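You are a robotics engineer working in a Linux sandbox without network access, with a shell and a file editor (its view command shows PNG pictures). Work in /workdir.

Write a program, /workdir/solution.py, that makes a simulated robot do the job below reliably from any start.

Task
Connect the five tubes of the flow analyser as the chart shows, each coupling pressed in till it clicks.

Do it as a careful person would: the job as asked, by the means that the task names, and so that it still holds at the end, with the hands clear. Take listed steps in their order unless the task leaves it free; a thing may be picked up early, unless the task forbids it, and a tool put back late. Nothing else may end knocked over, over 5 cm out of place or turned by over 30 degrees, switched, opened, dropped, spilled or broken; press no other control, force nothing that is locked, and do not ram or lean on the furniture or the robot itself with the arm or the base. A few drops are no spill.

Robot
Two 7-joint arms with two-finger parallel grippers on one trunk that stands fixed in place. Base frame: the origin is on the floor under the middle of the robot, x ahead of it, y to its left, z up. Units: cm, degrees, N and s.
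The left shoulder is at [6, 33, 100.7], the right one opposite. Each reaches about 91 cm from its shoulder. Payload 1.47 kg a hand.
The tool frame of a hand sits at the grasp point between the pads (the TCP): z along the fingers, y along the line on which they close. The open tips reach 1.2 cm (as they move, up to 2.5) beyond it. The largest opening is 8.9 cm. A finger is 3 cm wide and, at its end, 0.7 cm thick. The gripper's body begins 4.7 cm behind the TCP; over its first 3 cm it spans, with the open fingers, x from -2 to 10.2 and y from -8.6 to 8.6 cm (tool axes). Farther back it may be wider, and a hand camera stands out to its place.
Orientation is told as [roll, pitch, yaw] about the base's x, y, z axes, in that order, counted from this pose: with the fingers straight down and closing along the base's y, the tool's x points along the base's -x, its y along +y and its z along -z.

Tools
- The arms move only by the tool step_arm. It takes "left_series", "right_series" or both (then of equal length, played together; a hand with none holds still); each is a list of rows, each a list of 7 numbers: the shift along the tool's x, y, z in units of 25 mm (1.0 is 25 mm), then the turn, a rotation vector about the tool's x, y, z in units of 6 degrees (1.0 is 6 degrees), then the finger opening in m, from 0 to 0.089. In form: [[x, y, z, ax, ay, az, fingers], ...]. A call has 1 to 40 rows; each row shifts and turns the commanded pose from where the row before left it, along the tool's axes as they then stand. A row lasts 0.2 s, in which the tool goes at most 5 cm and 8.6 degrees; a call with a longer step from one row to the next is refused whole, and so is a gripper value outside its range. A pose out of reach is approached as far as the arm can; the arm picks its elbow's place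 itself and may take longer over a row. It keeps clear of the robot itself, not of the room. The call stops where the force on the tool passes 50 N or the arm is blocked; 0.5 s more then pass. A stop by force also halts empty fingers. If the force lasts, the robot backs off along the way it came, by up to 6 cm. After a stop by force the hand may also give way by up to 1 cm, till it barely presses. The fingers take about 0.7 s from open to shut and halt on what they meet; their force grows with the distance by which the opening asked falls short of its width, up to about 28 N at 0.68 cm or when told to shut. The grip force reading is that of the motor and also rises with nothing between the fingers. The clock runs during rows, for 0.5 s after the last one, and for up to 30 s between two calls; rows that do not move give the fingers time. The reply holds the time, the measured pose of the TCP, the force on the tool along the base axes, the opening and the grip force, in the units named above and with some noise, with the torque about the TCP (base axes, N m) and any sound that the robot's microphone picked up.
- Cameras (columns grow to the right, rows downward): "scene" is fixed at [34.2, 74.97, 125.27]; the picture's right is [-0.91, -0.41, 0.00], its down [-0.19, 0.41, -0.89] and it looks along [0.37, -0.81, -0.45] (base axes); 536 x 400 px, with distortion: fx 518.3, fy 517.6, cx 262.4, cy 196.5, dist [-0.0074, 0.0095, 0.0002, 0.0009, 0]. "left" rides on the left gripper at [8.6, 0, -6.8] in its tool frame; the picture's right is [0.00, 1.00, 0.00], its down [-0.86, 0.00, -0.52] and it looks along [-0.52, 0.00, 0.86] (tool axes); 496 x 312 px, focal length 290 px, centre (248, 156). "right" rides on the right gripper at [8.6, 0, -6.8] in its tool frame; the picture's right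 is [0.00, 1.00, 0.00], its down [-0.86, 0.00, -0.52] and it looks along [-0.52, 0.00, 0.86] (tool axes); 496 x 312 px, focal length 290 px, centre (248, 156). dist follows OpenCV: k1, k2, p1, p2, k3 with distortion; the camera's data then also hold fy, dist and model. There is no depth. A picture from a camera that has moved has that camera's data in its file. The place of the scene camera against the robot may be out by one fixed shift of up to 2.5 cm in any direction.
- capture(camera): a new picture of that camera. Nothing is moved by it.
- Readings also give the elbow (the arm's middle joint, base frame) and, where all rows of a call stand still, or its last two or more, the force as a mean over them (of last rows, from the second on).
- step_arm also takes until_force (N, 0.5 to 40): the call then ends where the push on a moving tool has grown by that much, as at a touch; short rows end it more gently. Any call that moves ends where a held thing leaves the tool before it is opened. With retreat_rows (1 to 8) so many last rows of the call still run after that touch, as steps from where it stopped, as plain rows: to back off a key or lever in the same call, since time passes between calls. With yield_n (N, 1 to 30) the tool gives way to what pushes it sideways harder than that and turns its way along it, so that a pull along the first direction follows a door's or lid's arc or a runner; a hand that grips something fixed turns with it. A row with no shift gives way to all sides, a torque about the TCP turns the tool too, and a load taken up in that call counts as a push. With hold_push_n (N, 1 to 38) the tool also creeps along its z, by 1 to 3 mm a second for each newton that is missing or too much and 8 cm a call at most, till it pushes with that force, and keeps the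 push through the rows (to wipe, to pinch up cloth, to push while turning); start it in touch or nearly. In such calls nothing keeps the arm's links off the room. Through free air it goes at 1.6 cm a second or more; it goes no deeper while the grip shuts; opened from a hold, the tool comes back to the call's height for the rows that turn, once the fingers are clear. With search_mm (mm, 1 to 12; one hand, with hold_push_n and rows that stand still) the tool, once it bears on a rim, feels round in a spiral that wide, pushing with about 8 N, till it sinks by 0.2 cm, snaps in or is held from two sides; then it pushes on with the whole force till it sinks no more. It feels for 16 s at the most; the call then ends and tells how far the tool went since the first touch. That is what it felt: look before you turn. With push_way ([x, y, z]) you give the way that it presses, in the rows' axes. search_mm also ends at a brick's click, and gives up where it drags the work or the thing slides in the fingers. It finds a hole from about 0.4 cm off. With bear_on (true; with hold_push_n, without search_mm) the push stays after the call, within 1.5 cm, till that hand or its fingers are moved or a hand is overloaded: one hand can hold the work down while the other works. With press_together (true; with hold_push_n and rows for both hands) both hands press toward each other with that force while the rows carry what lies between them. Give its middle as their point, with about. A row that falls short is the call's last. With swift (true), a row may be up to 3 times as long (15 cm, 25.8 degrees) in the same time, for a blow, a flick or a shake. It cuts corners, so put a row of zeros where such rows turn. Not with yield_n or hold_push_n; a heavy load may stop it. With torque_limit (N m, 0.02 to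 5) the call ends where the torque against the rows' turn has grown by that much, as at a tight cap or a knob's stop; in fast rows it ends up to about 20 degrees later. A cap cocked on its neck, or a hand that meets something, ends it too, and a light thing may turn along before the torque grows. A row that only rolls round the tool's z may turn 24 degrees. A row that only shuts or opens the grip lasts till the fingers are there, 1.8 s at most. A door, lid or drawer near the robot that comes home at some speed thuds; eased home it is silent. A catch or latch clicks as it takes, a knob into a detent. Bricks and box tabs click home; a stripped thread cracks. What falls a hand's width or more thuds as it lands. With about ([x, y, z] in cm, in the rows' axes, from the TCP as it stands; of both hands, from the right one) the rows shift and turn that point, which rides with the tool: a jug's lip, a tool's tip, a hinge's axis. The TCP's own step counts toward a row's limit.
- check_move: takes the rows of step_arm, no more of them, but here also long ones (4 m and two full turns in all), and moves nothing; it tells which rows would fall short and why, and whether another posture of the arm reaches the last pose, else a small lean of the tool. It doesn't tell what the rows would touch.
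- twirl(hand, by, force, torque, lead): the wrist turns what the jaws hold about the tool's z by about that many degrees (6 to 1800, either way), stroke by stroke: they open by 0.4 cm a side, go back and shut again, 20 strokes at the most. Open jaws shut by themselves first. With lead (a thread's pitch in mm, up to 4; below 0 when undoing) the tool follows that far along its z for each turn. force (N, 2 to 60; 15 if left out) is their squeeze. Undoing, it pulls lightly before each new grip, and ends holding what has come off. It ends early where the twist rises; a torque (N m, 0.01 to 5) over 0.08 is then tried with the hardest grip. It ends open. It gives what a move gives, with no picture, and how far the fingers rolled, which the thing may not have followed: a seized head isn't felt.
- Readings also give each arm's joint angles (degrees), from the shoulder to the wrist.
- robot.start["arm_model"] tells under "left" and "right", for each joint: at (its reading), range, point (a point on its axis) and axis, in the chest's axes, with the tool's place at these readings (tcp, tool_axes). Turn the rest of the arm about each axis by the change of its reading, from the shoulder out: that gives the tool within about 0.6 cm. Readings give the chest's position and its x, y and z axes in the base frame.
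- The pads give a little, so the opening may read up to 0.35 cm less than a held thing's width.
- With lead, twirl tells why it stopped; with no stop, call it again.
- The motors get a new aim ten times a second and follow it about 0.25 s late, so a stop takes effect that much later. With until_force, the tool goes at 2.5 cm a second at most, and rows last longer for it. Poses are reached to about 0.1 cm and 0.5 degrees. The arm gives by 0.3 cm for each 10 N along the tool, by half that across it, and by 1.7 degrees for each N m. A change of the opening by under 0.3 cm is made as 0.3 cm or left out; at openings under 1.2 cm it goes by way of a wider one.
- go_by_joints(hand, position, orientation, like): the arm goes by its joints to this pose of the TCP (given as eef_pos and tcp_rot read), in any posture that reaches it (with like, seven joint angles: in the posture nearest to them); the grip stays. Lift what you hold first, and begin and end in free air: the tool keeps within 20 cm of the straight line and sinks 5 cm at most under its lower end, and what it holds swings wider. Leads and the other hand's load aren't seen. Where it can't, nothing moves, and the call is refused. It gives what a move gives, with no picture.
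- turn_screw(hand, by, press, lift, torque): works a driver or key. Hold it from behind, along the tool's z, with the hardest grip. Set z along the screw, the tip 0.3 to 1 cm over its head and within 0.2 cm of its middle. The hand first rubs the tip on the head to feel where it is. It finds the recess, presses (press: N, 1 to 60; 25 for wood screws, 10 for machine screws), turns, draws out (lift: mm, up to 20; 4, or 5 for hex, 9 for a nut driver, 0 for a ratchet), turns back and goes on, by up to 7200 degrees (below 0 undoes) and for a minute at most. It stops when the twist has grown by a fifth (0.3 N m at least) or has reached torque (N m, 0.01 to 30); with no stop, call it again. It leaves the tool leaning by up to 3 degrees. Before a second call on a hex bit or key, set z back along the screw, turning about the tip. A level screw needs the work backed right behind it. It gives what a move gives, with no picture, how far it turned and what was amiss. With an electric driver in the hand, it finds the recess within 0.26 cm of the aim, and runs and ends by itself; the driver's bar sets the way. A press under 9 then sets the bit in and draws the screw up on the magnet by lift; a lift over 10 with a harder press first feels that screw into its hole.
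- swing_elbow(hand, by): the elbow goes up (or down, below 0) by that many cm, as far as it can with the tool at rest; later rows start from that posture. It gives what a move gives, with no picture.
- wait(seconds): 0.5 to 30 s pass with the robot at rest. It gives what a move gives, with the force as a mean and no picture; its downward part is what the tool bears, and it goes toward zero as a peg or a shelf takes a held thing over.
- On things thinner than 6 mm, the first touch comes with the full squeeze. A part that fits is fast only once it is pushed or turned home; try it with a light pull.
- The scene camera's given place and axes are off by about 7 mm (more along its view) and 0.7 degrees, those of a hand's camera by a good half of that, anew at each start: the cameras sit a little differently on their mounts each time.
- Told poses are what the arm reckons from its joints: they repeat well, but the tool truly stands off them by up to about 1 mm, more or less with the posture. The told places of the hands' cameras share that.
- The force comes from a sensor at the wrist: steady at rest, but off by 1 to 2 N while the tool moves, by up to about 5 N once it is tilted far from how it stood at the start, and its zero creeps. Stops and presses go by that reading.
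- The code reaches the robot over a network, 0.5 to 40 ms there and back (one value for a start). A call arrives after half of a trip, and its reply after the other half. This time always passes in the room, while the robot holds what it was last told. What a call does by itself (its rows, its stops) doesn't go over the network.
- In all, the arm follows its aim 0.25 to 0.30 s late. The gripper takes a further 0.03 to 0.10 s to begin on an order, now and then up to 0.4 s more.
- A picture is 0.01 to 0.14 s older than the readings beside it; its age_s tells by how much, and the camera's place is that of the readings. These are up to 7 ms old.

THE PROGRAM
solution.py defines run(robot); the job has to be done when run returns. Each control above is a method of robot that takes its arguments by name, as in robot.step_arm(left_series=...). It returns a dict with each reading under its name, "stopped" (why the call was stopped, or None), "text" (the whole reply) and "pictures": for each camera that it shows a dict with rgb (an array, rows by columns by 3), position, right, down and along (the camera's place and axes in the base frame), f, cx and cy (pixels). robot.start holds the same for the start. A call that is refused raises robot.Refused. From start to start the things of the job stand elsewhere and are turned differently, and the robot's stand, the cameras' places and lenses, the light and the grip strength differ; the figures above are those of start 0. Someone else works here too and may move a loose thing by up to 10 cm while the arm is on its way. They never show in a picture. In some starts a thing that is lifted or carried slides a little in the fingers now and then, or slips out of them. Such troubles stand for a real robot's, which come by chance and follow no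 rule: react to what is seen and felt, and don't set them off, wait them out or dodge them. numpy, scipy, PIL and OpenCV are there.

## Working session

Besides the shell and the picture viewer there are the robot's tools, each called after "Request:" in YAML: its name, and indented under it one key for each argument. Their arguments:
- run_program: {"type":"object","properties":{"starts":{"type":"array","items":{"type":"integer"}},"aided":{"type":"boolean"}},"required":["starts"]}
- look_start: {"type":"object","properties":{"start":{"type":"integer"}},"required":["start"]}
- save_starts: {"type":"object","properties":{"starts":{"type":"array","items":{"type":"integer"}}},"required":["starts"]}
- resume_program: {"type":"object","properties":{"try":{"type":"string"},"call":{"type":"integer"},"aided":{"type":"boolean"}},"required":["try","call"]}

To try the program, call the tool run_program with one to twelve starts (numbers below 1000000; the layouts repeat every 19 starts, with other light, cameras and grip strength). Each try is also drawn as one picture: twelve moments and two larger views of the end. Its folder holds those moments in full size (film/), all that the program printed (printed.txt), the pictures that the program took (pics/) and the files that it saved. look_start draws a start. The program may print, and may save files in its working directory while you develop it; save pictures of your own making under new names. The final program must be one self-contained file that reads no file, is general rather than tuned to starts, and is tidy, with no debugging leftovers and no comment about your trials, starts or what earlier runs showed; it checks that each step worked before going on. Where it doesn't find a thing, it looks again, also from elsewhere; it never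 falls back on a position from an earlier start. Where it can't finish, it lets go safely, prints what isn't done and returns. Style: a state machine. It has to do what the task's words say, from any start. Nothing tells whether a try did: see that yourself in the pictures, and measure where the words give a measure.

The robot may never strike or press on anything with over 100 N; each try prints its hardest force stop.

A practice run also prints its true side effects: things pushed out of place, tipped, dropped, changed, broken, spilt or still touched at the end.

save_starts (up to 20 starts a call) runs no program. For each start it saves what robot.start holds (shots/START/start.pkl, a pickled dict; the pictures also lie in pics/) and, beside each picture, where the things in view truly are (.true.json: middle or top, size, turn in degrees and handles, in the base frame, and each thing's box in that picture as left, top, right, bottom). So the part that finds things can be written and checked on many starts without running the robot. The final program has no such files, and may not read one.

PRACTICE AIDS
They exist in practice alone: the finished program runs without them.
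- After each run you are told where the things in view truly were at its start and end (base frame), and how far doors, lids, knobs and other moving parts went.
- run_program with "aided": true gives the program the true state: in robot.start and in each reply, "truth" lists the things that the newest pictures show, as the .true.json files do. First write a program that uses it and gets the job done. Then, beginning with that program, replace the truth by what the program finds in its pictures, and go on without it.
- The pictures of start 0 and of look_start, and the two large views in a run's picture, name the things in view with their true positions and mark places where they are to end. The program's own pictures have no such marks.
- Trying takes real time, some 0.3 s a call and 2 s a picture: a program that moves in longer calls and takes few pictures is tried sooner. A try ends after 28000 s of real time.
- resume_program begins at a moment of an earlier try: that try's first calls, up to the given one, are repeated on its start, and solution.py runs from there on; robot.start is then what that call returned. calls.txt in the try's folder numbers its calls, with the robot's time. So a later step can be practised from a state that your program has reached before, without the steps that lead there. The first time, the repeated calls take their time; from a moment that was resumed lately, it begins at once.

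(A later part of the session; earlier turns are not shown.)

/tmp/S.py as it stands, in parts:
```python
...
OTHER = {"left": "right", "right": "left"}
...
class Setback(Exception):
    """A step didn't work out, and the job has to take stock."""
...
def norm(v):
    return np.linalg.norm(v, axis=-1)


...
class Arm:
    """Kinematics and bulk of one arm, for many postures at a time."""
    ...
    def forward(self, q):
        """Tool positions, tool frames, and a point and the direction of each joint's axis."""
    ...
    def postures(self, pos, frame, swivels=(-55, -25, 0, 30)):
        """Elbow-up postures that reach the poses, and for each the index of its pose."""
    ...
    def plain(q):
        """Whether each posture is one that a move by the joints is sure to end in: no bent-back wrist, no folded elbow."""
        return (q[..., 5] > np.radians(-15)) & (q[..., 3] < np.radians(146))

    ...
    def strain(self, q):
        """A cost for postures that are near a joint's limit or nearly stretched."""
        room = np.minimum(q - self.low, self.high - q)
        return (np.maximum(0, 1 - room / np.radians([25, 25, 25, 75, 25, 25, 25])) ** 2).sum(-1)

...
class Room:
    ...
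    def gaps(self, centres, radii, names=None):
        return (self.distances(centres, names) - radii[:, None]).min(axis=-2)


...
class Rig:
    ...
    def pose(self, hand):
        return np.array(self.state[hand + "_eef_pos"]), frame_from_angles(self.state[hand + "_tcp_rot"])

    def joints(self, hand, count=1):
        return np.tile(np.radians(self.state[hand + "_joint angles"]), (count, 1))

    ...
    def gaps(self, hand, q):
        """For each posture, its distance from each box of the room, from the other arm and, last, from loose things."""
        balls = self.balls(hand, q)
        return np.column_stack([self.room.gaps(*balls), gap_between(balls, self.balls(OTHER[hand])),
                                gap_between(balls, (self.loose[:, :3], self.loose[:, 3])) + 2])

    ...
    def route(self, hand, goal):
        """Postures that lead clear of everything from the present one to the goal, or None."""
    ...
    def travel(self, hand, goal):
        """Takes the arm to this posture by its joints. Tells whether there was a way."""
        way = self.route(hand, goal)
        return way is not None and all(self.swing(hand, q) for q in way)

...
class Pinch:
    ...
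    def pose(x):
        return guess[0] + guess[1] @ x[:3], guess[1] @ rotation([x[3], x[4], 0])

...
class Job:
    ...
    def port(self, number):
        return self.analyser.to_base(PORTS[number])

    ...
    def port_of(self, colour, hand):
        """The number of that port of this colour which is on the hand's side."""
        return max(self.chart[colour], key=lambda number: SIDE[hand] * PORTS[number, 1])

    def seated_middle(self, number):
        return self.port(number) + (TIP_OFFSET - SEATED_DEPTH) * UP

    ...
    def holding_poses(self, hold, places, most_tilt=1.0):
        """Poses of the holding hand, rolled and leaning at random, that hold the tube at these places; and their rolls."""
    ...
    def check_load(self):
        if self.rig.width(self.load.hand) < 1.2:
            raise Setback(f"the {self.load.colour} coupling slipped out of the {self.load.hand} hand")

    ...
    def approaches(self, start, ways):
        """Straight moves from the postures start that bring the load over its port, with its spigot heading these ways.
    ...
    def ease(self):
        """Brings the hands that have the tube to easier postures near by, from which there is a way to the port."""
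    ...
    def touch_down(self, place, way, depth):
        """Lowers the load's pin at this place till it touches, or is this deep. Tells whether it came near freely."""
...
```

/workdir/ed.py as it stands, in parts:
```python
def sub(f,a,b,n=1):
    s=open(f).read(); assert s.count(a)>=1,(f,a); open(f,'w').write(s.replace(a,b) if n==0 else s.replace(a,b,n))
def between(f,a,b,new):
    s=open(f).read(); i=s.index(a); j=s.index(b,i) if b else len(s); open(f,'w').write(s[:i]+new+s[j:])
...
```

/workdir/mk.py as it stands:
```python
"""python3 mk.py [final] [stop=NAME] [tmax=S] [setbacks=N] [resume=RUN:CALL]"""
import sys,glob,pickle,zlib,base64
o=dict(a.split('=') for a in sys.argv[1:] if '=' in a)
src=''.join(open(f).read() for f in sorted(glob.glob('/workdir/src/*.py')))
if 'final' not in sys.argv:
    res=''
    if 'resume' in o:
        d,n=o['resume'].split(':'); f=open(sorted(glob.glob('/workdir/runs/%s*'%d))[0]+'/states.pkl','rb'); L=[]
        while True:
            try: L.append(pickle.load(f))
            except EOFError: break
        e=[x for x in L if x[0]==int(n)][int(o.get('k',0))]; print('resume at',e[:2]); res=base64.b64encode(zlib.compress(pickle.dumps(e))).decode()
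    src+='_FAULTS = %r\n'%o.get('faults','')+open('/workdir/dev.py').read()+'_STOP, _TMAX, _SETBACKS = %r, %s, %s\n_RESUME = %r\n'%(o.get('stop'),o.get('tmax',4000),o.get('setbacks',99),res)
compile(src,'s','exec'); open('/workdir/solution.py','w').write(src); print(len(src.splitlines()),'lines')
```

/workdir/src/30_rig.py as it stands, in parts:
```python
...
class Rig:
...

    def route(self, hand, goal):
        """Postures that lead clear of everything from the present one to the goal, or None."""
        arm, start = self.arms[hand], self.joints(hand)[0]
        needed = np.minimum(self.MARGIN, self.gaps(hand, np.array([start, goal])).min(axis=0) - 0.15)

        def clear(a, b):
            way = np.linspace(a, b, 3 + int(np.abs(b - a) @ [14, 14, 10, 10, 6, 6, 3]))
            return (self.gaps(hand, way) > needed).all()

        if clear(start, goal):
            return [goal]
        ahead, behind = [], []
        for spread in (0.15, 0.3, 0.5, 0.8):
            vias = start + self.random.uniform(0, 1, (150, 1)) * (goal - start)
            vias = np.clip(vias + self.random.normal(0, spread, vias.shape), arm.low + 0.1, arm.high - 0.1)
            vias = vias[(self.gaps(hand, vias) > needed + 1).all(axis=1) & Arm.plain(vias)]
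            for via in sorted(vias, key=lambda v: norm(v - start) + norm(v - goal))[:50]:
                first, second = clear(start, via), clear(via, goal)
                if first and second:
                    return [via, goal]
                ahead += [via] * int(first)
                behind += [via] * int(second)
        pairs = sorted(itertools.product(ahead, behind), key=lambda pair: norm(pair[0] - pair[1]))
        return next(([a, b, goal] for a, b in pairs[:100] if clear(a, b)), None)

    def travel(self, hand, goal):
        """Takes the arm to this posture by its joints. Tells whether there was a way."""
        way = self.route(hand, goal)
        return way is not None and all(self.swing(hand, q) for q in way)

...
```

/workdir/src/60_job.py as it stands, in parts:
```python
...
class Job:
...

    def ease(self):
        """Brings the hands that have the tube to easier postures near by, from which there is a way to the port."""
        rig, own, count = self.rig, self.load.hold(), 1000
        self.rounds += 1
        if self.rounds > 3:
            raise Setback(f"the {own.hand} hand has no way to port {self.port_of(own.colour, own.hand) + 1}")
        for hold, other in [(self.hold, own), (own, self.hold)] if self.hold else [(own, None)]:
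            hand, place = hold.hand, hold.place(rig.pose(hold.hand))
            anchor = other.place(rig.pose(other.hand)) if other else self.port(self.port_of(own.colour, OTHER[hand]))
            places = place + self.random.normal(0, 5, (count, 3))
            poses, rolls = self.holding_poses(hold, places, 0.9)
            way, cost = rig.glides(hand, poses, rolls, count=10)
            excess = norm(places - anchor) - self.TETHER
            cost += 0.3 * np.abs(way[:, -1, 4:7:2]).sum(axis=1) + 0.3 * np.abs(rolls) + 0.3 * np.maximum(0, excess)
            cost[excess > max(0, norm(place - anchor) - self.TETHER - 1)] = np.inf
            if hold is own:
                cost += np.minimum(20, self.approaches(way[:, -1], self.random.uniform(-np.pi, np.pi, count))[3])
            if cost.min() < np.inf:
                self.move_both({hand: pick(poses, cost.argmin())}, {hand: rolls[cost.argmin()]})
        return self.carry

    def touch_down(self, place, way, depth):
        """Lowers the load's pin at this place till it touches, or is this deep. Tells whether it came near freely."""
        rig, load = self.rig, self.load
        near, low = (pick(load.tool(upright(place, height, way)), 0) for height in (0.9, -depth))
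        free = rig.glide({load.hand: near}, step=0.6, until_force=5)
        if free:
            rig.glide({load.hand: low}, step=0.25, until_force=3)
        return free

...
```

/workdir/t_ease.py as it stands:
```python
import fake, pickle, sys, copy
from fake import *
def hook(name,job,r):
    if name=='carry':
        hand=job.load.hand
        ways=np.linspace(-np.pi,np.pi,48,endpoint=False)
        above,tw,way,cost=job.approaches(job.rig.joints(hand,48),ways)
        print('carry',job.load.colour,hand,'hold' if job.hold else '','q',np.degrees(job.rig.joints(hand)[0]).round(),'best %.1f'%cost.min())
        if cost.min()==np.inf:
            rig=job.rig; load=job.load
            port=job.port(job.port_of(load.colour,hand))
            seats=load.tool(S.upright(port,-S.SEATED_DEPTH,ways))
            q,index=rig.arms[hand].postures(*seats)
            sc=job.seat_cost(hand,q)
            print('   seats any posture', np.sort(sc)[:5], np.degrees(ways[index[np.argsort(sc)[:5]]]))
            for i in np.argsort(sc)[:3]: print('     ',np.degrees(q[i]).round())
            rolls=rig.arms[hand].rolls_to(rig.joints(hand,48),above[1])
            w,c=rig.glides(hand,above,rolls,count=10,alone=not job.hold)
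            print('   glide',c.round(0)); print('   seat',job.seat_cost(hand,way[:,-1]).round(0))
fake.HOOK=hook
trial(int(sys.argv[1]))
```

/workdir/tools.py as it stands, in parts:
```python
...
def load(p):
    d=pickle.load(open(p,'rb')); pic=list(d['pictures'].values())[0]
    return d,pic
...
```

```bash
cd /workdir; cat src/55_couplings.py
```

```text
# ---------------------------------------------------------------- couplings
# A coupling's pose is the middle of its body and a frame: z the way its pin points, x the way its spigot does.

GOOD_FIT = 0.72


def outline(middle, axis, eye):
    """Points on the outline of a coupling's body as the eye sees it, and a weight for each."""
    along = ((eye - middle) * axis).sum(-1, keepdims=True)
    across = eye - middle - along * axis
    edge = np.arccos(np.minimum(1, BODY_RADIUS / (norm(across) + 1e-9)))[..., None]
    arc, ones = np.linspace(-0.9, 0.9, 10), np.ones(10)
    flank = np.minimum(1, edge / 0.8) * ones
    angles, levels, weights = [], [], []
    for end in (-1, 1):
        facing = end * along > BODY_HALF
        angles += [np.where(facing, np.pi + arc * (np.pi - edge), arc * edge), end * edge * ones]
        levels += [end * ones, arc]
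        weights += [np.where(facing, 1, flank), flank]
    angles, levels, weights = (np.concatenate(part, axis=-1) for part in (angles, levels, weights))
    first, axis = unit(across)[..., None, :], axis[..., None, :]
    rim = np.cos(angles)[..., None] * first + np.sin(angles)[..., None] * np.cross(axis, first)
    return middle[..., None, :] + BODY_HALF * levels[:, None] * axis + BODY_RADIUS * rim, weights


def misfits(view, colour, middle, axis, slack=0.0):
    """How many pixels the points of the body's outline lie outside the colour's edge, and a weight for each."""
    points, weights = outline(middle, axis, view.eye)
    pixels = view.project(points)[0] + slack
    return view.sample(view.edges(colour), pixels), weights * view.shows(pixels) * (1 - view.sample(view.fingers, pixels))


def fit_body(views, colour, guess, spread, slack=1.5):
    """The pose near the guess whose outline fits the views, as the last one places it; and the share that fits in each.

    spread tells how far off the guess may be: along its x, y and z, and round its x and y.
    Each view may be off by a pixel or two, the last one by slack.
    """
    spread = np.concatenate([spread, np.full(2 * len(views) - 2, 1.5), [slack, slack]])

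    def pose(x):
        return guess[0] + guess[1] @ x[:3], guess[1] @ rotation([x[3], x[4], 0])

    def measure(x):
        middle, frame = pose(x)
        return np.array([misfits(v, colour, middle, frame[:, 2], s) for v, s in zip(views, x[5:].reshape(-1, 2))]).swapaxes(0, 1)

    def errors(x, weights, scale):
        off = measure(x)[0] / scale
        return np.concatenate([(0.7 * weights * np.sign(off) * np.sqrt(np.log1p(off ** 2))).ravel(), x / spread])

    x, steps = np.zeros(len(spread)), np.array(list(itertools.product(np.linspace(-1.5, 1.5, 13), repeat=2)))
    off, weights = misfits(views[-1], colour, guess[0], guess[1][:, 2], slack * steps[:, None])
    x[-2:] = slack * steps[np.argmin(0.5 * (weights * np.log1p(off ** 2 / 4)).sum(axis=1) + norm(steps) ** 2)]
    for scale in (2.5, 1.0):
        x = least_squares(errors, x, args=(measure(x)[1], scale), x_scale=spread, max_nfev=15, ftol=1e-3).x
    (middle, frame), (off, weights), last = pose(x), measure(x), views[-1]
    whole = np.array([outline(middle, frame[:, 2], view.eye)[1].sum() for view in views])
    leeway = np.array([[max(1.3, 0.07 * view.focal / norm(middle - view.eye))] for view in views])
    shares = (weights * (np.abs(off) < leeway)).sum(axis=1) / np.maximum(weights.sum(axis=1), 0.7 * whole)
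    return (middle + last.axes[:, :2] @ x[-2:] * last.project(middle)[1] / last.focal, frame), shares


def meets_body(eye, rays, middle, axis, margin=0.0):
    """How far each unit ray from the eye goes till it meets the body (infinite if it misses), and whether it meets a face."""
    start = eye - middle
    height, climb = (start * axis).sum(-1), (rays * axis).sum(-1) + 1e-9
    a, b = 1 - climb ** 2 + 1e-9, (start * rays).sum(-1) - height * climb
    spread = b ** 2 - a * ((start ** 2).sum(-1) - height ** 2 - (BODY_RADIUS + margin) ** 2)
    root, half = np.sqrt(np.maximum(spread, 0)), (BODY_HALF + margin) / np.abs(climb)
    wall, face = (-b - root) / a, -height / climb - half
    enters, leaves = np.maximum(wall, face), np.minimum((root - b) / a, half - height / climb)
    return np.where((spread > 0) & (enters < leaves), enters, np.inf), face > wall


def stub_evidence(view, colour, coupling, roots, ways, pale, coloured=()):
    """How well the view shows stubs that stick out of the body from these roots: pale at some distances, coloured at others."""
    middle, axis = coupling[0], coupling[1][:, 2]
    tint = view.tint(colour)
    typical = np.median(view.sample(tint, view.project(middle + np.linspace(-1.2, 1.2, 9)[:, None] * axis)[0]))
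    points = roots[:, None] + ways[:, None] * np.array([*pale, *coloured])[:, None]
    rays, distance = unit(points - view.eye), norm(points - view.eye)
    across = unit(np.cross(rays, ways[:, None]))[..., None, :] * np.array([-0.52, -0.15, 0, 0.15, 0.52])[:, None]
    pixels = view.project(points[..., None, :] + across)[0]
    hue, grey = np.minimum(1, view.sample(tint, pixels) / max(typical, 0.2)), view.sample(view.grey, pixels)
    inner, outer = (meets_body(view.eye, rays, middle, axis, margin)[0] for margin in (-0.08, 0.1))
    shown = view.shows(pixels[..., 2, :]) * (1 - view.sample(view.fingers, pixels[..., 2, :]))
    in_front, clear = np.isfinite(inner) & (inner > distance), np.isinf(outer)
    hole = np.interp(hue[..., ::4].max(axis=-1) - hue[..., 1:4].min(axis=-1), [0.1, 0.5], [-0.7, 2])
    contrast = np.abs(grey[..., 1:4, None] - grey[..., None, ::4]).min(axis=-1).max(axis=-1) / grey.mean(axis=-1)
    stub = np.interp(contrast, [0.03, 0.2], [-0.6, 0.8]) - 1.2 * np.clip(2 * hue[..., 2] - 0.8, 0, 1)
    tube = np.interp(hue[..., 1:4].max(axis=-1), [0.25, 0.65], [-1.3, 1.3])
    evidence = shown * np.where(np.arange(points.shape[1]) < len(pale), in_front * hole + clear * stub, clear * tube)
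    return evidence.sum(axis=1) / len(pale)


def oriented(views, colour, coupling):
    """The coupling's pose, turned so that its pin and its spigot are where the views show them; and how sure that is."""
    turns = about(UP, np.linspace(-np.pi, np.pi, 72, endpoint=False))
    frames = coupling[1] @ np.concatenate([turns, about(X, np.pi) @ turns])
    pins, ways = frames[:, :, 2], frames[:, :, 0]
    score = 0.3 * ways[:, 2]
    for view in views:
        seen, (share,) = fit_body([view], colour, coupling, [0.15, 0.15, 0.15, 0.01, 0.01])
        pin = stub_evidence(view, colour, seen, seen[0] + BODY_HALF * pins, pins, (0.15, 0.4, 0.65, 0.9))
        spigot = stub_evidence(view, colour, seen, seen[0] - SPIGOT_OFFSET * pins, ways, (0.87, 1.03, 1.2), (1.5, 1.7))
        score += np.interp(share, [0.2, 0.6], [0, 1]) * (pin + spigot)
    score = ndimage.uniform_filter1d(score.reshape(2, -1), 3, mode="wrap").ravel()
    best = frames[score.argmax()]
    rivals = (pins @ best[:, 2] < 0) | (ways @ best[:, 0] < 0.75)
    return (coupling[0], best), score.max() - score[rivals].max()


def best_body(views, colour, seeds):
    """The body near these points that matches the views best, and the share of its outline that fits in each."""
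    random, patches = np.random.default_rng(0), []
    for view in views:
        rays = unit(seeds.mean(axis=0) + random.uniform(-2.4, 2.4, (600, 3)) - view.eye)
        pixels, _ = view.project(view.eye + rays)
        inside = -view.sample(view.edges(colour), pixels) * norm(seeds[0] - view.eye) / view.focal
        patches.append(rays[view.shows(pixels) & (inside > 0.33)][:30])

    def mismatch(middles, axes):
        """Low if the outlines follow the colour's edge and leave none of its thick patches uncovered."""
        cost = 0.0
        for view, rays in zip(views, patches):
            off, weights = misfits(view, colour, middles, axes)
            off *= norm(middles - view.eye)[:, None] / view.focal
            cost += (weights * np.interp(off, [-0.4, 0, 0.4], [0, -1, 0.7])).sum(axis=1)
            cost += 0.8 * np.isinf(meets_body(view.eye, rays, middles[:, None], axes[:, None], -0.15)[0]).sum(axis=1)
        return cost

    middles, axes = random.choice(seeds, 1500) + random.normal(0, 0.15, (1500, 3)), unit(random.normal(0, 1, (1500, 3)))
    for spread in (0.25, 0.15):
        best = np.repeat(np.argsort(mismatch(middles, axes))[:40], 20)
        middles, axes = (part[best] + random.normal(0, spread, (800, 3)) for part in (middles, axes))
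        axes = unit(axes)
    cost, fits = mismatch(middles, axes), []
    while len(fits) < 2 and cost.min() < np.inf and not any(np.all(shares > GOOD_FIT) for _, shares in fits):
        best = cost.argmin()
        cost[(np.abs(axes @ axes[best]) > 0.9) & (norm(middles - middles[best]) < 0.8)] = np.inf
        fits.append(fit_body(views, colour, (middles[best], frame_from(axes[best], UP)), [1, 1, 1, 0.5, 0.5]))
    return min(fits, key=lambda fit: mismatch(fit[0][0][None], fit[0][1][None, :, 2]) - 20 * fit[1].sum())


def find_couplings(views, colour, low, high):
    """The couplings of this colour that the views show between two corners.

    Each comes with how sure its orientation is, and with its support: about the number of views that show all its outline.
    """
    grid = np.stack(np.meshgrid(*(np.arange(a, b, 0.45) for a, b in zip(low, high))), axis=-1).reshape(-1, 3)
    score, solid = np.zeros(len(grid)), np.zeros(len(grid))
    for view in views:
        pixels, distance = view.project(grid)
        inside = -view.sample(view.edges(colour), pixels) * distance / view.focal
        shown = view.shows(pixels) & (view.sample(view.blind(colour), pixels) < 0.5)
        score += np.interp(inside, [-0.3, 0.3, 0.65, 1.0, 1.5], [-0.6, 0, 1, 1, 0]) * shown
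        solid += shown & (inside > 0.4) & (inside < 1.3)
        hopeful = score > -0.7
        grid, score, solid = grid[hopeful], score[hopeful], solid[hopeful]
    grid, score = (part[(solid >= 2) & (score > 0.8)] for part in (grid, score))
    found = []
    for _ in range(4):
        if not len(grid):
            break
        apart = norm(grid - grid[score.argmax()])
        coupling, shares = best_body(views, colour, grid[(apart < 1.7) & (score > 0.6 * score.max())])
        spent = apart < 1.2
        if np.sort(shares)[-2] > 0.5 and shares.sum() > 1.25:
            found.append((*oriented(views, colour, coupling), shares.sum()))
            spent |= norm(grid - coupling[0]) < 2.2
        grid, score = grid[~spent], score[~spent]
    return found


def shows_coupling(views, colour, place):
    """Whether two or more of the views show something of this colour and as thick as a coupling at this place."""
    depths = [-v.sample(v.edges(colour), pixels) * distance / v.focal * v.shows(pixels)
              for v in views for pixels, distance in [v.project(place[None])]]
    return np.sum(np.array(depths) > 0.35) >= 2


def grip_pose(coupling, slant, turn):
    """The tool pose that holds a coupling by its top end, with its spigot in the gap between the fingers.

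    The fingers slant from its axis toward the side of the hand's camera; turn is 0 where the spigot is on that side too.
    """
    middle, frame = coupling
    fingers = frame @ about(UP, turn) @ about(Y, slant)
    tips = middle + (1 - np.abs(np.sin(slant)))[..., None] * frame[..., 2]
    return tips - apply(fingers, FINGER_TIP * UP - np.multiply.outer(np.clip(2 * slant, -0.5, 0.5), X)), fingers


def upright(port, height, ways):
    """The poses of a coupling with its pin's tip this high over the port and its spigot heading these ways."""
    return np.tile(port + (height + TIP_OFFSET) * UP, (len(ways), 1)), frame_from(-UP, heading(ways))


class Load:
    """A coupling in a hand, with its pose in the tool frame."""

    def __init__(self, hand, colour, tool, coupling):
        self.hand, self.colour = hand, colour
        self.middle = (coupling[0] - tool[0]) @ tool[1] * [1, 0, 1]
        self.frame = frame_from(coupling[1][:, 2] @ tool[1] * [1, 0, 1], coupling[1][:, 0] @ tool[1])

    def coupling(self, tool):
        return tool[0] + tool[1] @ self.middle, tool[1] @ self.frame

    def tool(self, coupling):
        frame = coupling[1] @ self.frame.T
        return coupling[0] - apply(frame, self.middle), frame

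    def measure(self, view, random, least):
        """Tells how far the body has slid, by a view of this hand's camera; and corrects the pose if that is this much."""
        eye, count = (view.eye - view.tool[0]) @ view.tool[1], 3000
        sights = (self.middle - eye) @ about(Y, np.linspace(-0.27, 0.27, 120))
        rays = unit(sights[:, None] + np.outer([-0.6, -0.48, -0.36, 0.36, 0.48, 0.6], Y)).reshape(-1, 3)
        tint = view.sample(view.tint(self.colour), view.project(view.eye + rays @ view.tool[1].T)[0])
        coloured = np.interp(tint / max(0.3, np.percentile(tint, 90)), [0.25, 0.5], [0, 1])
        slides = random.normal(0, 1, (count, 3)) * random.choice([0.15, 0.3, 0.5], (count, 1))
        frames = about(Y, 0.25 * slides[:, 1]) @ self.frame
        middles = self.middle + slides * [1, 0, 1] + 0.8 * (frames[:, :, 2] - self.frame[:, 2])
        distance, face = meets_body(eye, rays, middles[:, None], frames[:, None, :, 2])
        score = (np.isfinite(distance) * (coloured - np.where(face, 0.5, 1.2) * (1 - coloured))).sum(axis=1)
        weights = np.exp((score - score.max()) / 5)
        slide = weights @ middles / weights.sum() - self.middle
        if norm(slide) > least:
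            self.middle, self.frame = self.middle + slide, frame_from(weights @ frames[:, :, 2], self.frame[:, 0])
        return norm(slide)

    def hold(self):
        """The tube as it hangs from this coupling."""
        return Hold(self.hand, self.colour, self.middle, [(self.frame[:, 0], TUBE_LENGTH + SPIGOT_REACH)], self)


class Hold:
    """A tube that hangs from a hand, which pinches it or holds one of its couplings, the load.

    Each free end is taken for a stiff arm on a springy joint just outside the fingers, which its coupling's weight bends.
    """

    STIFF_LENGTH, SAG = 6.0, 0.9

    def __init__(self, hand, colour, point, ends, load=None):
        """point is where the tube is held, and ends has the way and the length of each free end, in the tool frame."""
        self.hand, self.colour, self.point, self.ends, self.load = hand, colour, point, ends, load

    @property
    def longest(self):
        return max(length for _, length in self.ends)

    def place(self, tool):
        return tool[0] + apply(tool[1], self.point)

    @staticmethod
    def stub(length):
        return np.interp(length, [4, 14], [2.0, 3.5])

    def joint(self, tool, end):
        way, length = end
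        return self.place(tool) + self.stub(length) * apply(tool[1], way)

    def hanging(self, tool, end):
        """About where this end's coupling hangs."""
        way, length = end
        reach = self.SAG * (length + SPIGOT_REACH - self.stub(length))
        return self.joint(tool, end) + reach * unit(apply(tool[1], way) - (reach / self.STIFF_LENGTH) ** 2 * UP)

    def strands(self, tool):
        """Points along the free ends."""
        return np.concatenate([np.linspace(self.joint(tool, end), self.hanging(tool, end), 10, axis=-2) for end in self.ends], axis=-2)

    def swung(self, coupling, start, goals):
        """Where the first end's coupling comes to hang as the hand goes from start to each goal."""
        end, turn = self.ends[0], goals[1] @ start[1].T
        arm = coupling[0] - self.joint(start, end)
        droop, way = (norm(arm) / self.STIFF_LENGTH) ** 2, unit(arm)
        stretch = droop * -way[2] + np.sqrt(max(0, 1 - droop ** 2 * (1 - way[2] ** 2)))
        trust = np.interp(droop, [0.8, 2.5], [1, 0])
        unloaded = unit(trust * unit(stretch * way + droop * UP) + (1 - trust) * start[1] @ end[0])
        before, after = unit(unloaded - droop * UP), unit(turn @ unloaded - droop * UP)
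        turn = tipping(turn @ unloaded, after) @ turn @ tipping(before, unloaded)
        return self.joint(goals, end) + turn @ arm, turn @ coupling[1]
```

```bash
cd /workdir; cat src/50_tubes.py; cat ed.py
```

```text
# ---------------------------------------------------------------- tubes

def votes(view, colour, points, room):
    """For each point: up to 1 if the view shows the colour's middle line there, -1 if it shows none, 0 if it can't."""
    _, middle, covered = view.ridges(colour)
    pixels, _ = view.project(points)
    shown = view.shows(pixels)
    vote = np.zeros(shown.shape)
    vote[shown] = 2 * view.sample(middle, pixels[shown]) - 1
    against = vote < 0
    excused = view.sample(covered, pixels[against]) > 0.3
    for name in ("case", "left rail", "right rail", "pump", "heater and cell"):
        excused |= room.hides(name, view.eye, points[against])
    vote[against] *= np.where(excused, 0.05, 1)
    return vote


def triangulate(views, colour, room, low, high):
    """Points between two corners at which the views agree on this colour, how thick it is there, and how sure."""
    found = [np.zeros((0, 5))]
    for view in views:
        pixels = np.argwhere(view.masks[colour] & (view.ridges(colour)[1] > 0.88))[:, ::-1]
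        rays = unit(view.rays(pixels)) + 1e-9
        walls = np.array([low - view.eye, high - view.eye])[:, None] / rays
        near, far = np.maximum(5, walls.min(axis=0).max(axis=1)), walls.max(axis=0).min(axis=1)
        inside = np.flatnonzero(far > near + 1)
        keep = inside[np.unique(np.round(rays * far[:, None] / 0.25)[inside], axis=0, return_index=True)[1]]
        if not len(keep):
            continue
        steps = np.arange(0, (far - near)[keep].max(), 0.15)
        points = view.eye + rays[keep, None] * np.maximum(far[keep, None] - steps, near[keep, None])[..., None]
        score = -3.0 * (room.distances(points, ["case", "left rail", "right rail"]).min(-1) < -0.1)
        for other in views:
            if norm(other.eye - view.eye) > 3:
                score += votes(other, colour, points, room)
        best = np.arange(len(keep)), (score - 0.015 * steps).argmax(axis=1)
        points, score = points[best][score[best] > 0.5], score[best][score[best] > 0.5]
        radii = []
        for other in views:
            at, depth = other.project(points)
            radius = (other.sample(other.ridges(colour)[0], at) - 0.5) * depth / other.focal
            radii.append(np.where(other.shows(at) & (radius > 0), radius, 0))
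        found.append(np.column_stack([points, np.sort(radii, axis=0)[-2], score]))
    found = np.vstack(found)
    found = found[room.distances(found[:, :3], ["chart"])[:, 0] > 0.9]
    return found[:, :3], found[:, 3], found[:, 4]


def groups(points, link):
    """A label for each point, the same for points that steps no longer than link join."""
    return connected_components(sparse.csr_matrix(norm(points[:, None] - points) < link), directed=False)[1]


class Tube:
    """One tube as some views show it: points along it, points of its couplings, and its course with gaps bridged."""

    def __init__(self, views, colour, room, low, high):
        self.colour = colour
        points, radii, score = triangulate(views, colour, room, low, high)
        sure = score > min(1.2, 0.7 * (len(views) - 1) - 0.1)
        points, thick = points[sure], radii[sure] > 0.5
        self.bodies = [body for body in self.clusters(self.thinned(points[thick]), 0.8) if len(body) >= 4][:2]
        self.body_points = np.vstack([np.zeros((0, 3)), *self.bodies])
        points = self.thinned(points)
        if self.bodies and len(points):
            points = points[cKDTree(self.body_points).query(points)[0] > 0.95]
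        self.points = np.vstack([np.zeros((0, 3)), *(part for part in self.clusters(points, 0.8) if len(part) >= 4)])
        self.apart = norm(self.points[:, None] - self.points)
        self.along, self.course = self.apart, self.balls()[:, :3]
        if len(self.points):
            bridges = minimum_spanning_tree(self.apart).toarray()
            bridges[bridges > 6] = 0
            self.along = dijkstra(np.maximum(bridges, self.apart * (self.apart < 0.75)), directed=False)
            hidden = [np.linspace(*self.points[ends], int(bridges[tuple(ends)] / 0.3)) for ends in np.argwhere(bridges > 0.8)]
            self.course = np.vstack([self.course, *hidden])

    @staticmethod
    def thinned(points):
        """The points that aren't strays, each drawn to the middle of its neighbours, about 0.3 cm apart."""
        near = norm(points[:, None] - points) < 0.5
        count = near.sum(axis=1)
        points = ((near @ points) / np.maximum(count, 1)[:, None])[count >= 3]
        return points[np.unique(np.round(points / 0.3), axis=0, return_index=True)[1]]

    @staticmethod
    def clusters(points, link):
        if not len(points):
            return []
        labels = groups(points, link)
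        return sorted((points[labels == k] for k in set(labels)), key=len, reverse=True)

    def root(self, body):
        """The index of the point at which the tube leaves this coupling."""
        near = self.apart < 1.3
        lopsided = norm(near @ self.points / near.sum(axis=1)[:, None] - self.points)
        return np.argmin(np.abs(norm(self.points - body.mean(axis=0)) - SPIGOT_REACH) - 3 * lopsided)

    def spots(self):
        """The places by which the tube may be picked up."""
        everything = self.balls()
        for body in self.bodies:
            middle = body.mean(axis=0)
            distance = norm(everything[:, :3] - middle)
            yield Spot(self.colour, middle, body, BODY_RADIUS, 0.0, everything[distance > 2.6], everything[distance.argmax(), :3])
        roots = [self.root(body) for body in self.bodies if len(self.points)]
        from_end, taken = self.along[roots].min(axis=0, initial=np.inf) + 0.3, []
        for index in np.argsort(np.abs(from_end - 5.5)):
            near = np.flatnonzero(self.apart[index] < 1.4)
            if from_end[index] > 1.7 and len(near) > 5 and not (self.apart[index, taken] < 0.9).any():
                taken.append(index)
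                along = np.where(np.isfinite(self.along[index]), self.along[index], self.apart[index])
                rest = np.delete(everything, np.flatnonzero(along < 2.6), axis=0)
                piece = self.points[near[np.argsort(from_end[near])]]
                yield Spot(self.colour, self.points[index], piece, TUBE_RADIUS, from_end[index], rest, self.points[along.argmax()])

    def balls(self):
        return np.vstack([np.insert(self.points, 3, TUBE_RADIUS, axis=1), np.insert(self.body_points, 3, 0.7, axis=1)])

    def distance(self, place):
        """How far the tube stays from an upright coupling's axis at this place."""
        return segment_distance(self.course, place, place + 2 * UP).min(initial=np.inf)

    def rises_over(self, other):
        """For each place where this tube crosses the other one or nearly touches it, how much higher it lies there."""
        offset = self.course[:, None] - other.course
        weights = np.maximum(0, 1.2 - norm(offset[..., :2])) ** 2
        near = np.flatnonzero(weights.any(axis=1))
        labels = groups(self.course[near], 1.2) if len(near) else []
        places = [near[labels == k] for k in set(labels)]
        return [np.average(offset[at, :, 2], weights=weights[at]) for at in places if weights[at].sum() > 0.3]


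class Spot:
    """A place by which a tube may be picked up: a short piece of the tube itself, or the body of one of its couplings."""

    def __init__(self, colour, point, piece, radius, from_end, rest, far_end):
        """piece has the points of what is to be gripped, from the side of the nearer end; rest has the tube's other balls."""
        self.colour, self.point, self.piece, self.radius, self.rest, self.far_end = colour, point, piece, radius, rest, far_end
        self.is_body = radius == BODY_RADIUS
        self.opening, self.widest = (3.6, 3.3) if self.is_body else (1.7, 0.5)
        self.from_end = min(from_end, TUBE_LENGTH - 8)
        _, spread, axes = np.linalg.svd(piece - piece.mean(axis=0), full_matrices=False)
        self.tangent = axes[0] * np.copysign(1, axes[0] @ (piece[0] - point))
        self.stray = 0.0 if self.is_body else norm(spread[1:]) / np.sqrt(len(piece))


class Pinch:
    """A pose in which the finger tips can close on a spot."""

    def __init__(self, spot, point, pose, cost):
        self.spot, self.pose, self.cost = spot, pose, cost
        self.in_tool = (point - pose[0]) @ pose[1]

    @property
    def shallow(self):
        """Whether the finger tips only just reach past the spot, so that they have to feel for the ground."""
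        return self.in_tool[2] > FINGER_TIP - 0.5

    def offset(self, view):
        """How far to the side of its known place the view shows the spot, or None if it doesn't show it there."""
        shifts = np.linspace(-1.2, 1.2, 49)
        pixels, _ = view.project(self.spot.piece + shifts[:, None, None] * self.pose[1][:, 1])
        score = view.sample(view.ridges(self.spot.colour)[1], pixels).mean(axis=1) - 0.1 * np.abs(shifts)
        return shifts[score.argmax()] * self.pose[1][:, 1] if score.max() > 0.4 else None

    def hold(self, hand):
        """The tube as it hangs from this pinch. An end that is too short for another hand to take doesn't count."""
        way, length = np.copysign(1, self.spot.tangent @ self.pose[1][:, 0]) * X, self.spot.from_end
        ends = [(way, length), (UP if self.spot.is_body else -way, TUBE_LENGTH - length)]
        return Hold(hand, self.spot.colour, self.in_tool, sorted((end for end in ends if end[1] > 3.5), key=lambda end: end[1]))


def pinch_frames(tangent):
    """Tool frames whose fingers close across this tangent, and a cost for each."""
    side, yaw, pitch, roll = np.array([
        turns for turns in itertools.product((1, -1), (0, -0.4, 0.4, -0.8, 0.8), (0, -0.25, 0.25, -0.55, 0.55, -0.85, 0.85),
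                                             (0, -0.16, 0.16, -0.45, 0.45)) if abs(turns[1]) < 0.5 or abs(turns[2]) > 0.5]).T
    slope = np.arctan2(tangent[2], norm(tangent[:2]))
    costs = 6 * yaw ** 2 + 1.5 * np.abs(roll) + 0.8 * np.abs(pitch) + 1.5 * (pitch + side * slope) ** 2
    upright = frame_from(-UP, heading(bearing(tangent) + yaw) * side[:, None])
    return upright @ about(X, roll) @ about(Y, pitch), costs


def pinches(spot, clutter, room, arms):
    """The pinches at this spot that the hand has room for, with a cost: low near an end and with nothing else in them.

    clutter holds the points and radii of all other tubes.
    """
    if spot.stray > 0.3 or abs(spot.tangent[2]) > 0.85 and not spot.is_body:
        return []
    point, balls = spot.point.copy(), hand_balls(spot.opening)
    above_ground = room.distances(point, GROUNDS).min() - spot.radius
    flat = above_ground < 0.26 and room.distances(point - (spot.radius + 0.3) * UP, GROUNDS).min() < 0
    if flat:
        point[2] -= above_ground
    frames, cost = pinch_frames(unit(spot.tangent * [1, 1, 0]) if spot.is_body else spot.tangent)
    awkward = np.min([arm.awkwardness(point - FINGER_TIP * frames[:, :, 2], frames) for arm in arms], axis=0)
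    frames, cost, awkward = frames[awkward < 12], cost[awkward < 12], awkward[awkward < 12]
    depths = np.array([0.9, 0.7, 0.55, 0.4, 0.28, 0.17])
    lowest = -np.sign(np.round(frames[:, 2, 0], 2))[:, None] * frames[:, :, 0] * (above_ground < 0.8)
    pos = point - 1.1 * lowest[:, None] + (depths[:, None] - FINGER_TIP) * frames[:, None, :, 2]
    gaps = room.gaps(place_balls(balls, pos, frames[:, None]), balls[:, 3])
    least = np.array([name == "table" or flat and name in GROUNDS for name in room.boxes]) * -0.42 + 0.3
    fits = (gaps > np.maximum(least, 0.1 if spot.is_body else -1)).all(axis=2)
    deepest = fits.argmax(axis=1)
    pos, gaps = pos[np.arange(len(pos)), deepest], gaps[np.arange(len(pos)), deepest]

    others = np.vstack([spot.rest, clutter])
    others = others[norm(others[:, :3] - point) < 9]
    crowding = (finger_gap(np.einsum("fpi,fij->fpj", others[:, :3] - pos[:, None], frames), spot.opening) - others[:, 3])
    crowding = crowding.min(axis=1, initial=1.0)

    cost += 8 * np.maximum(0, 0.5 - crowding) + 4 * spot.stray + np.interp(depths[deepest], [0.17, 0.28, 0.9], [2, 0.7, 0])
    cost += 2 * np.maximum(0, 1 - np.delete(gaps, list(room.boxes).index("table"), axis=1).min(axis=1))
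    cost += np.interp(spot.from_end, [2, 4, 5, 7, 10, 15, 30], [4, 2.5, 0, 0, 1.5, 3, 2]) + 0.2 * awkward
    return [Pinch(spot, point, (pos[k], frames[k]), cost[k]) for k in np.flatnonzero(fits.any(axis=1) & (crowding > -0.5))]
def sub(f,a,b,n=1):
    s=open(f).read(); assert s.count(a)>=1,(f,a); open(f,'w').write(s.replace(a,b) if n==0 else s.replace(a,b,n))
def between(f,a,b,new):
    s=open(f).read(); i=s.index(a); j=s.index(b,i) if b else len(s); open(f,'w').write(s[:i]+new+s[j:])
H,M,A,R,V,N,T,C,J=['/workdir/src/'+f for f in ('00_head.py','10_math.py','20_arm.py','30_rig.py','40_view.py','45_analyser.py','50_tubes.py','55_couplings.py','60_job.py')]
```

```bash
cd /workdir; cp -r src old/src_pre021; python3 - <<'EOF'
from ed import *
sub(R,'''    def route(self, hand, goal):
        """Postures that lead clear of everything from the present one to the goal, or None."""''','''    def route(self, hand, goal, anchor, leash):
        """Postures that lead to the goal clear of everything, with the tool within leash of the anchor; or None."""''')
sub(R,'''            return (self.gaps(hand, way) > needed).all()
''','''            return norm(arm.forward(way)[0] - anchor).max() < leash and (self.gaps(hand, way) > needed).all()
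''')
sub(R,'''            vias = vias[(self.gaps(hand, vias) > needed + 1).all(axis=1) & Arm.plain(vias)]
''','''            vias = vias[(self.gaps(hand, vias) > needed + 1).all(axis=1) & Arm.plain(vias)]
            vias = vias[norm(arm.forward(vias)[0] - anchor) < leash]
''')
sub(R,'''    def travel(self, hand, goal):
        """Takes the arm to this posture by its joints. Tells whether there was a way."""
        way = self.route(hand, goal)''','''    def travel(self, hand, goal, anchor=0.0, leash=np.inf):
        """Takes the arm to this posture by its joints. Tells whether there was a way."""
        way = self.route(hand, goal, anchor, leash)''')
between(J,'    def ease(self):','    def touch_down(','''    def ease(self):
        """Brings the arms that have the tube into easier postures, from which there is a way to the port."""
        rig, own = self.rig, self.load.hold()
        self.rounds += 1
        if self.rounds > 4:
            raise Setback(f"the {own.hand} hand has no way to port {self.port_of(own.colour, own.hand) + 1}")
        rig.loose = rig.loops
        for hold, other in [(self.hold, own), (own, self.hold)] if self.hold else [(own, None)]:
            hand, arm, place = hold.hand, rig.arms[hold.hand], hold.place(rig.pose(hold.hand))
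            anchor = other.place(rig.pose(other.hand)) if other else self.seated_middle(self.port_of(own.colour, OTHER[hand]))
            leash, places = max(self.TETHER + 2, norm(place - anchor)), place + self.random.normal(0, 6, (1200, 3))
            places = places[norm(places - anchor) < leash - 2][:300]
            q, index = arm.postures(*self.holding_poses(hold, places, 0.9)[0])
            cost = 4 * arm.strain(q) + 0.3 * np.abs(q[:, 4:7:2]).sum(axis=1) + norm(q - rig.joints(hand))
            if hold is own:
                cost += np.minimum(20, self.approaches(q, self.random.uniform(-np.pi, np.pi, len(q)))[3])
            fit = np.flatnonzero((rig.gaps(hand, q).min(axis=1) > rig.MARGIN) & Arm.plain(q))
            any(rig.travel(hand, q[i], anchor, leash + 1) for i in fit[np.argsort(cost[fit])][:8])
        self.check_load()
        return self.carry

''')
EOF
OMP_NUM_THREADS=1 python3 t_ease.py 6 | cut -c1-220 | grep -v "glide\|seat \["
```

```text
  eyes [[2, 10, 39], [14, 20, 34], [8, 36, 34], [-7, 27, 35], [2, -10, 39], [14, -20, 34], [8, -36, 34], [-7, -27, 35]]
carry orange right hold q [  55.   24.  -58.  128.  124.   65. -143.] best 2.9
carry orange left  q [ 55.  60. -54.  62.  73.  85. -58.] best inf
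   seats any posture [0.9 1.2 1.2 1.3 1.5] [-60.  -67.5 -52.5 -15.   -7.5]
      [ 21.  69.  33.  61.  14.  19. -63.]
      [ 22.  72.  32.  52.  19.  30. -71.]
      [ 20.  68.  33.  66.   4.  10. -47.]
carry orange left  q [ 17.  52.  30.  74.  20.  47. -17.] best 2.7
carry green right hold q [  22.   32.  -24.  103.   94.   73. -141.] best 3.6
carry green left  q [39. 41. -9. 80. 12. 55. -3.] best 2.9
carry yellow left hold q [  13.   40.    1.  103.  125.   73. -129.] best 3.2
carry yellow right  q [ -25.   65.   63.   79.  -66.   39. -117.] best 1.0
carry red left hold q [  15.   39.   21.   95.  -34.    5. -142.] best 3.2
carry red right  q [ 51.  39. -48.  81.  69.  61. 135.] best 3.0
carry blue left hold q [  52.   43.  -25.  113.   -9.  -38. -129.] best 5.6
carry blue right  q [-14.  29.  34. 109.  -5.  -1.  15.] best 0.4
All five tubes are connected.
6 
   orange right 25: L5/76° P2(inf,7) d1/10° L5/96° P0() take[-2, 11, 44] s49+ L31/71° P1() take[-2, 10, 15] s3+ way-7e EASE way-60 
   green right 27: L27/77° P2(inf,6) d0/5° L27/78° P1() take[-4, 6, 12] s26+ L31/83° P1() take[0, 9, 14] s-14+ way-15e way-23 
   yellow left 25: L5/18° P2(inf,6) d0/0° L5/28° P1() take[-5, 2, 32] s60+ L31/99° P2(inf,6) d0/7° L31/99° P1() take[1, -6, 15] s-3+ way-0e way-0 
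   red left 25: L5/88° P1() take[1, -1, 42] s-9- L31/79° P2(inf,7) d1/37° L31/80° P1() take[1, -20, 12] s37- way83e way-23 
   blue left 23: L7/135° P1() take[0, 8, 33] s-9+ L31/118° P2(5,6) take[0, -7, 10] s60- way158e way-7 
   t 894 {'survey': 103, 'pinch': 60, 'lift': 80, 'dangle': 41, 'inspect': 140, 'trace': 0, 'present': 45, 'take': 116, 'hand_over': 51, 'carry': 98, 'plug': 57, 'leave': 93, 'ease': 7, 'finish': 2}
```

```bash
cd /workdir; python3 lint.py | grep -v "unused local" | head; cp -r src old/src_run021; python3 mk.py tmax=540 faults=stir,half; python3 -c "import ast;ast.parse(open('solution.py').read())"; (OMP_NUM_THREADS=1 nohup python3 fake.py 0 1 2 4 5 7 8 9 10 11 12 13 14 15 16 17 18 > fake_all.txt 2>&1 &) ; sleep 5
```

```text
unused: []
unknown attrs: ['shape']
long lines: 7
2286 lines
```

Request:
run_program:
  starts: [25,34,27]
  aided: true

```text
start 25: the program ran to its end; ended at 556 s after 294 calls; force stops 0; side effects: fa plug1 is still touched; picture: runs/021_start25/film.png
truly, at the start (base frame, cm): red tube middle [68.7, 14.5, 75.5]; red coupling middle [62.8, 10.4, 73.7], turned -44.0 degrees; red coupling middle [78.8, 13.5, 73.7], turned -83.0 degrees; yellow tube middle [81.9, 32.3, 73.7]; yellow coupling middle [79.9, 24.9, 73.7], turned 134.0 degrees; yellow coupling middle [85.3, 23.9, 73.8], turned -112.0 degrees; blue tube middle [67.2, 21.9, 75.1]; blue coupling middle [70.7, 26.1, 73.7], turned 113.0 degrees; blue coupling middle [58.3, 20.4, 73.7], turned 6.0 degrees; green tube middle [74.7, -32.1, 74.0]; green coupling middle [58.4, -35.2, 73.8], turned -144.0 degrees; orange tube middle [64.9, -31.0, 75.2]; orange coupling middle [73.0, -32.7, 74.3], turned 127.0 degrees; orange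 coupling middle [56.3, -26.7, 73.8], turned -100.0 degrees
truly, at the end (base frame, cm): red tube middle [69.6, -6.2, 108.7]; red coupling middle [67.3, -4.5, 119.1], turned 74.0 degrees; red coupling middle [72.3, -6.6, 94.9], turned 96.0 degrees; yellow tube middle [81.9, 32.3, 73.7]; yellow coupling middle [79.9, 24.9, 73.7], turned 134.0 degrees; yellow coupling middle [85.3, 23.9, 73.8], turned -112.0 degrees; blue tube middle [78.7, -43.2, 75.2]; blue coupling middle [82.8, -43.0, 74.3], turned 5.0 degrees; blue coupling middle [68.7, -41.4, 74.7], turned -88.0 degrees; green tube middle [74.7, -32.1, 74.0]; green coupling middle [58.4, -35.2, 73.8], turned -144.0 degrees; orange tube middle [64.9, -31.0, 75.2]; orange coupling middle [73.0, -32.7, 74.3], turned 139.0 degrees; orange coupling middle [56.3, -26.7, 73.8], turned -101.0 degrees
t140 the red tube hangs on the blue one
t464 FAULT
seated 0 setbacks 2 t 556

start 34: the program ran to its end; ended at 550 s after 305 calls; force stops 0; side effects: fa blue tube is still touched; picture: runs/021_start34/film.png
truly, at the start (base frame, cm): red tube middle [81.6, 25.2, 75.0]; red coupling middle [82.5, 23.5, 73.8], turned 37.0 degrees; red coupling middle [75.5, 23.7, 73.9], turned 85.0 degrees; yellow tube middle [83.8, 26.2, 75.7]; yellow coupling middle [79.1, 33.2, 73.7], turned -41.0 degrees; yellow coupling middle [84.2, 33.0, 73.8], turned 160.0 degrees; blue tube middle [58.1, 8.9, 73.6]; blue coupling middle [58.0, -3.0, 73.8], turned 21.0 degrees; blue coupling middle [60.2, 19.9, 73.8], turned -171.0 degrees; green tube middle [57.2, -6.0, 73.7]; green coupling middle [62.6, 4.8, 73.8], turned -18.0 degrees; green coupling middle [62.5, -19.8, 73.8], turned -29.0 degrees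; orange tube middle [72.7, -16.6, 77.1]; orange coupling middle [62.4, -10.7, 74.1], turned -143.0 degrees
truly, at the end (base frame, cm): red tube middle [81.6, 25.2, 75.0]; red coupling middle [82.5, 23.5, 73.8], turned 37.0 degrees; red coupling middle [75.5, 23.7, 73.9], turned 85.0 degrees; yellow tube middle [83.8, 26.2, 75.7]; yellow coupling middle [79.1, 33.2, 73.7], turned -41.0 degrees; yellow coupling middle [84.2, 33.0, 73.8], turned 160.0 degrees; blue tube middle [58.1, 8.9, 73.6]; blue coupling middle [58.0, -3.0, 73.8], turned 19.0 degrees; blue coupling middle [60.2, 19.9, 73.8], turned -170.0 degrees; green tube middle [57.2, -6.0, 73.7]; green coupling middle [62.6, 4.8, 73.8], turned -18.0 degrees; green coupling middle [62.5, -19.8, 73.8], turned -29.0 degrees; orange tube middle [65.0, -16.5, 79.3]; orange coupling middle [67.4, -13.8, 79.0], turned 26.0 degrees; orange coupling middle [67.6, -17.4, 79.0], turned 111.0 degrees
t251 FAULT
seated 2 setbacks 1 t 550

start 27: the program ran to its end; ended at 541 s after 295 calls; force stops 0; side effects: fa green tube is still touched; picture: runs/021_start27/film.png
truly, at the start (base frame, cm): red tube middle [87.3, 41.3, 73.6]; red coupling middle [84.3, 35.0, 73.8], turned -36.0 degrees; red coupling middle [89.6, 33.5, 73.7], turned 39.0 degrees; yellow tube middle [77.7, 26.8, 75.8]; yellow coupling middle [73.9, 33.2, 73.8], turned 126.0 degrees; yellow coupling middle [78.3, 34.3, 73.8], turned 56.0 degrees; blue tube middle [76.2, 32.6, 75.6]; blue coupling middle [68.5, 34.6, 73.8], turned 133.0 degrees; blue coupling middle [74.0, 24.2, 73.9], turned -116.0 degrees; green tube middle [62.6, -37.2, 75.7]; green coupling middle [63.5, -34.0, 73.7], turned -109.0 degrees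; green coupling middle [69.6, -33.2, 73.7], turned 139.0 degrees; orange tube middle [83.4, -12.8, 73.8]; orange coupling middle [83.6, -5.3, 73.8], turned -31.0 degrees; orange coupling middle [80.6, -15.0, 73.9], turned 135.0 degrees
truly, at the end (base frame, cm): red tube middle [87.3, 41.3, 73.6]; red coupling middle [84.3, 35.0, 73.7], turned 145.0 degrees; red coupling middle [89.6, 33.5, 73.7], turned 39.0 degrees; yellow tube middle [77.6, 26.8, 75.8]; yellow coupling middle [74.0, 33.3, 73.8], turned 123.0 degrees; yellow coupling middle [78.4, 34.3, 73.8], turned 54.0 degrees; blue tube middle [77.2, 31.7, 75.1]; blue coupling middle [69.7, 34.0, 73.7], turned -47.0 degrees; blue coupling middle [74.0, 23.8, 73.8], turned -109.0 degrees; green tube middle [61.5, -35.8, 104.6]; green coupling middle [61.3, -37.0, 95.9], turned 66.0 degrees; green coupling middle [64.4, -31.4, 99.3], turned 11.0 degrees; orange tube middle [76.5, 35.6, 74.3]; orange coupling middle [66.1, 33.5, 74.3], turned 21.0 degrees; orange coupling middle [81.2, 36.4, 74.6], turned -81.0 degrees
t427 the orange coupling doesn't click into port 10
seated 0 setbacks 1 t 541
```

```bash
cd /workdir; cat dbg.sh; ./dbg.sh 021_start27
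```

```text
#!/bin/bash
# dbg.sh RUN [from] [to] : compact debug output
grep -v -E "^ +fit|^== (calib|read_ch|find_an|present|let_go|trace|dangle|lift)|vs predicted|closed w|posture off|REFUSED" runs/$1/debug.txt | sed -E 's/step_arm stopped=//; s/the force on the tool changed by as much as was asked; *[a-z]* *[a-z]*//; s/heard=None//; s/ real[0-9]*//; s/it sank and bears again, or is held from two sides; the com*//; s/the [a-z]* tool went since the first touch/went/; s/ vs hang \[[^]]*\]//; s/ err \[[^]]*\] tilt [^ ]* yaw [^ ]*//; s/row [0-9]* \((.)[a-z]* hand\):/\1/; s/(\.[0-9])[0-9]+/\1/g; s/ in hand .* slant/ s/; s/ w 1\.. at .*//; s/ fingers \[[^]]*\]//; s/  */ /g; s/\[ /[/g; s/.(red|orange|yellow|green|blue).: //g; s/presentation ([0-9.inf]*) roll ([-0-9]*).*/P\1 r\2/; s/ pin \[[^]]* ([-0-9.]+) ?\] spigot \[[^]]* ([-0-9.]+) ?\]/ p\1 s\2/; s/ views / v/; s/ len / L/; s/\] t[0-9]+ [lr] /] /; s/heard=snap went.*/snap/; s/ \{\(.*//; s/ \[-?[0-9.]+ -?[0-9.]+ [0-9.]+ ?\]$//' | grep -v -E '^ \[[0-9]+\] *(=None)? *$' | cut -c1-190 | awk '/^==/{printf "\n%s",$0;next}{printf " |%s",$0}' | sed 's/^== //' | sed -n "${2:-1},${3:-999}p"

survey [19] t24 | seated []
pinch [44] t48 | pinch orange right at [21.9 -18.9 -4.5] cost 6.2 from_end 6.5 tilt 32
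inspect [56] t86 | at [-1.4 -4.6 24.1] p-0.9 s-0. L6.5 v4 | P5.2 r125
inspect [66] t108 | at [-3.6 -7.5 26.1] p-0.9 s0.1 L6.5 v4
take [73] t114 | slid 0.7
try_again [82] t127
inspect [84] t133 | at [-3.5 -7.6 25.9] p-0.9 s-0.0 L6.5 v4
take [92] t143
try_again [98] t152
inspect [99] t157 | at [-3.5 -7.5 25.8] p-0.9 s0.0 L6.5 v4
take [113] t170
try_again [118] t178
inspect [119] t182 | at [-4.9 -7.8 24.5 ] p0.7 s0.0 L6.5 v5
change_ends [141] t208
inspect [141] t208 | at [-3.1 -9.7 24.4] p-0.8 s0.4 L23.5 v4 | P9.6 r-22
take [149] t221 | slid 0.3 | port 9 left s -14- 
hand_over [159] t239
inspect [163] t252 | at [2.0 -8.0 26.9] p0.9 s0.1 L31.4 v4 | P7.9 r-2
take [171] t262
try_again [180] t275
inspect [181] t279 | at [1.8 -7.9 27.0] p0.9 s-0.1 L31.4 v4
take [191] t294 | slid 0.4 | port 10 right s 60+ 
carry [204] t312 | approach 2.5
plug [205] t328 | CLEAR | slid 0.1 | [213] went: [0.3, 0.0, -1.5] | slid 0.4 | CLEAR | [221] went: [0.0, -0.0, -1.2] | slid 0.1 | CLEAR | [229] went: [-0.2, 0.0, -1.0] | slid 0.1 | CLEAR | [237] went: [-0.2, 0.0, -0.8] | slid 0.0 | CLEAR | [245] went: [-0.1, 0.0, -0.7] |SETBACK the orange coupling doesn't click into port 10
recover [246] t427
survey [258] t481 | seated []
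pinch [285] t511 | pinch green right at [-2.1 -38.7 1.5] cost 1.0 from_end 7.3 tilt 14
```

```bash
cd /workdir; cat fake_all.txt | grep -c "All five"; grep -n "SETBACK\|OUT OF\|J6\|Traceback\|Error" fake_all.txt | cut -c1-200; grep -c EASE fake_all.txt
```

```text
17
72:   OUT OF REACH right
143:   OUT OF REACH left
8
```

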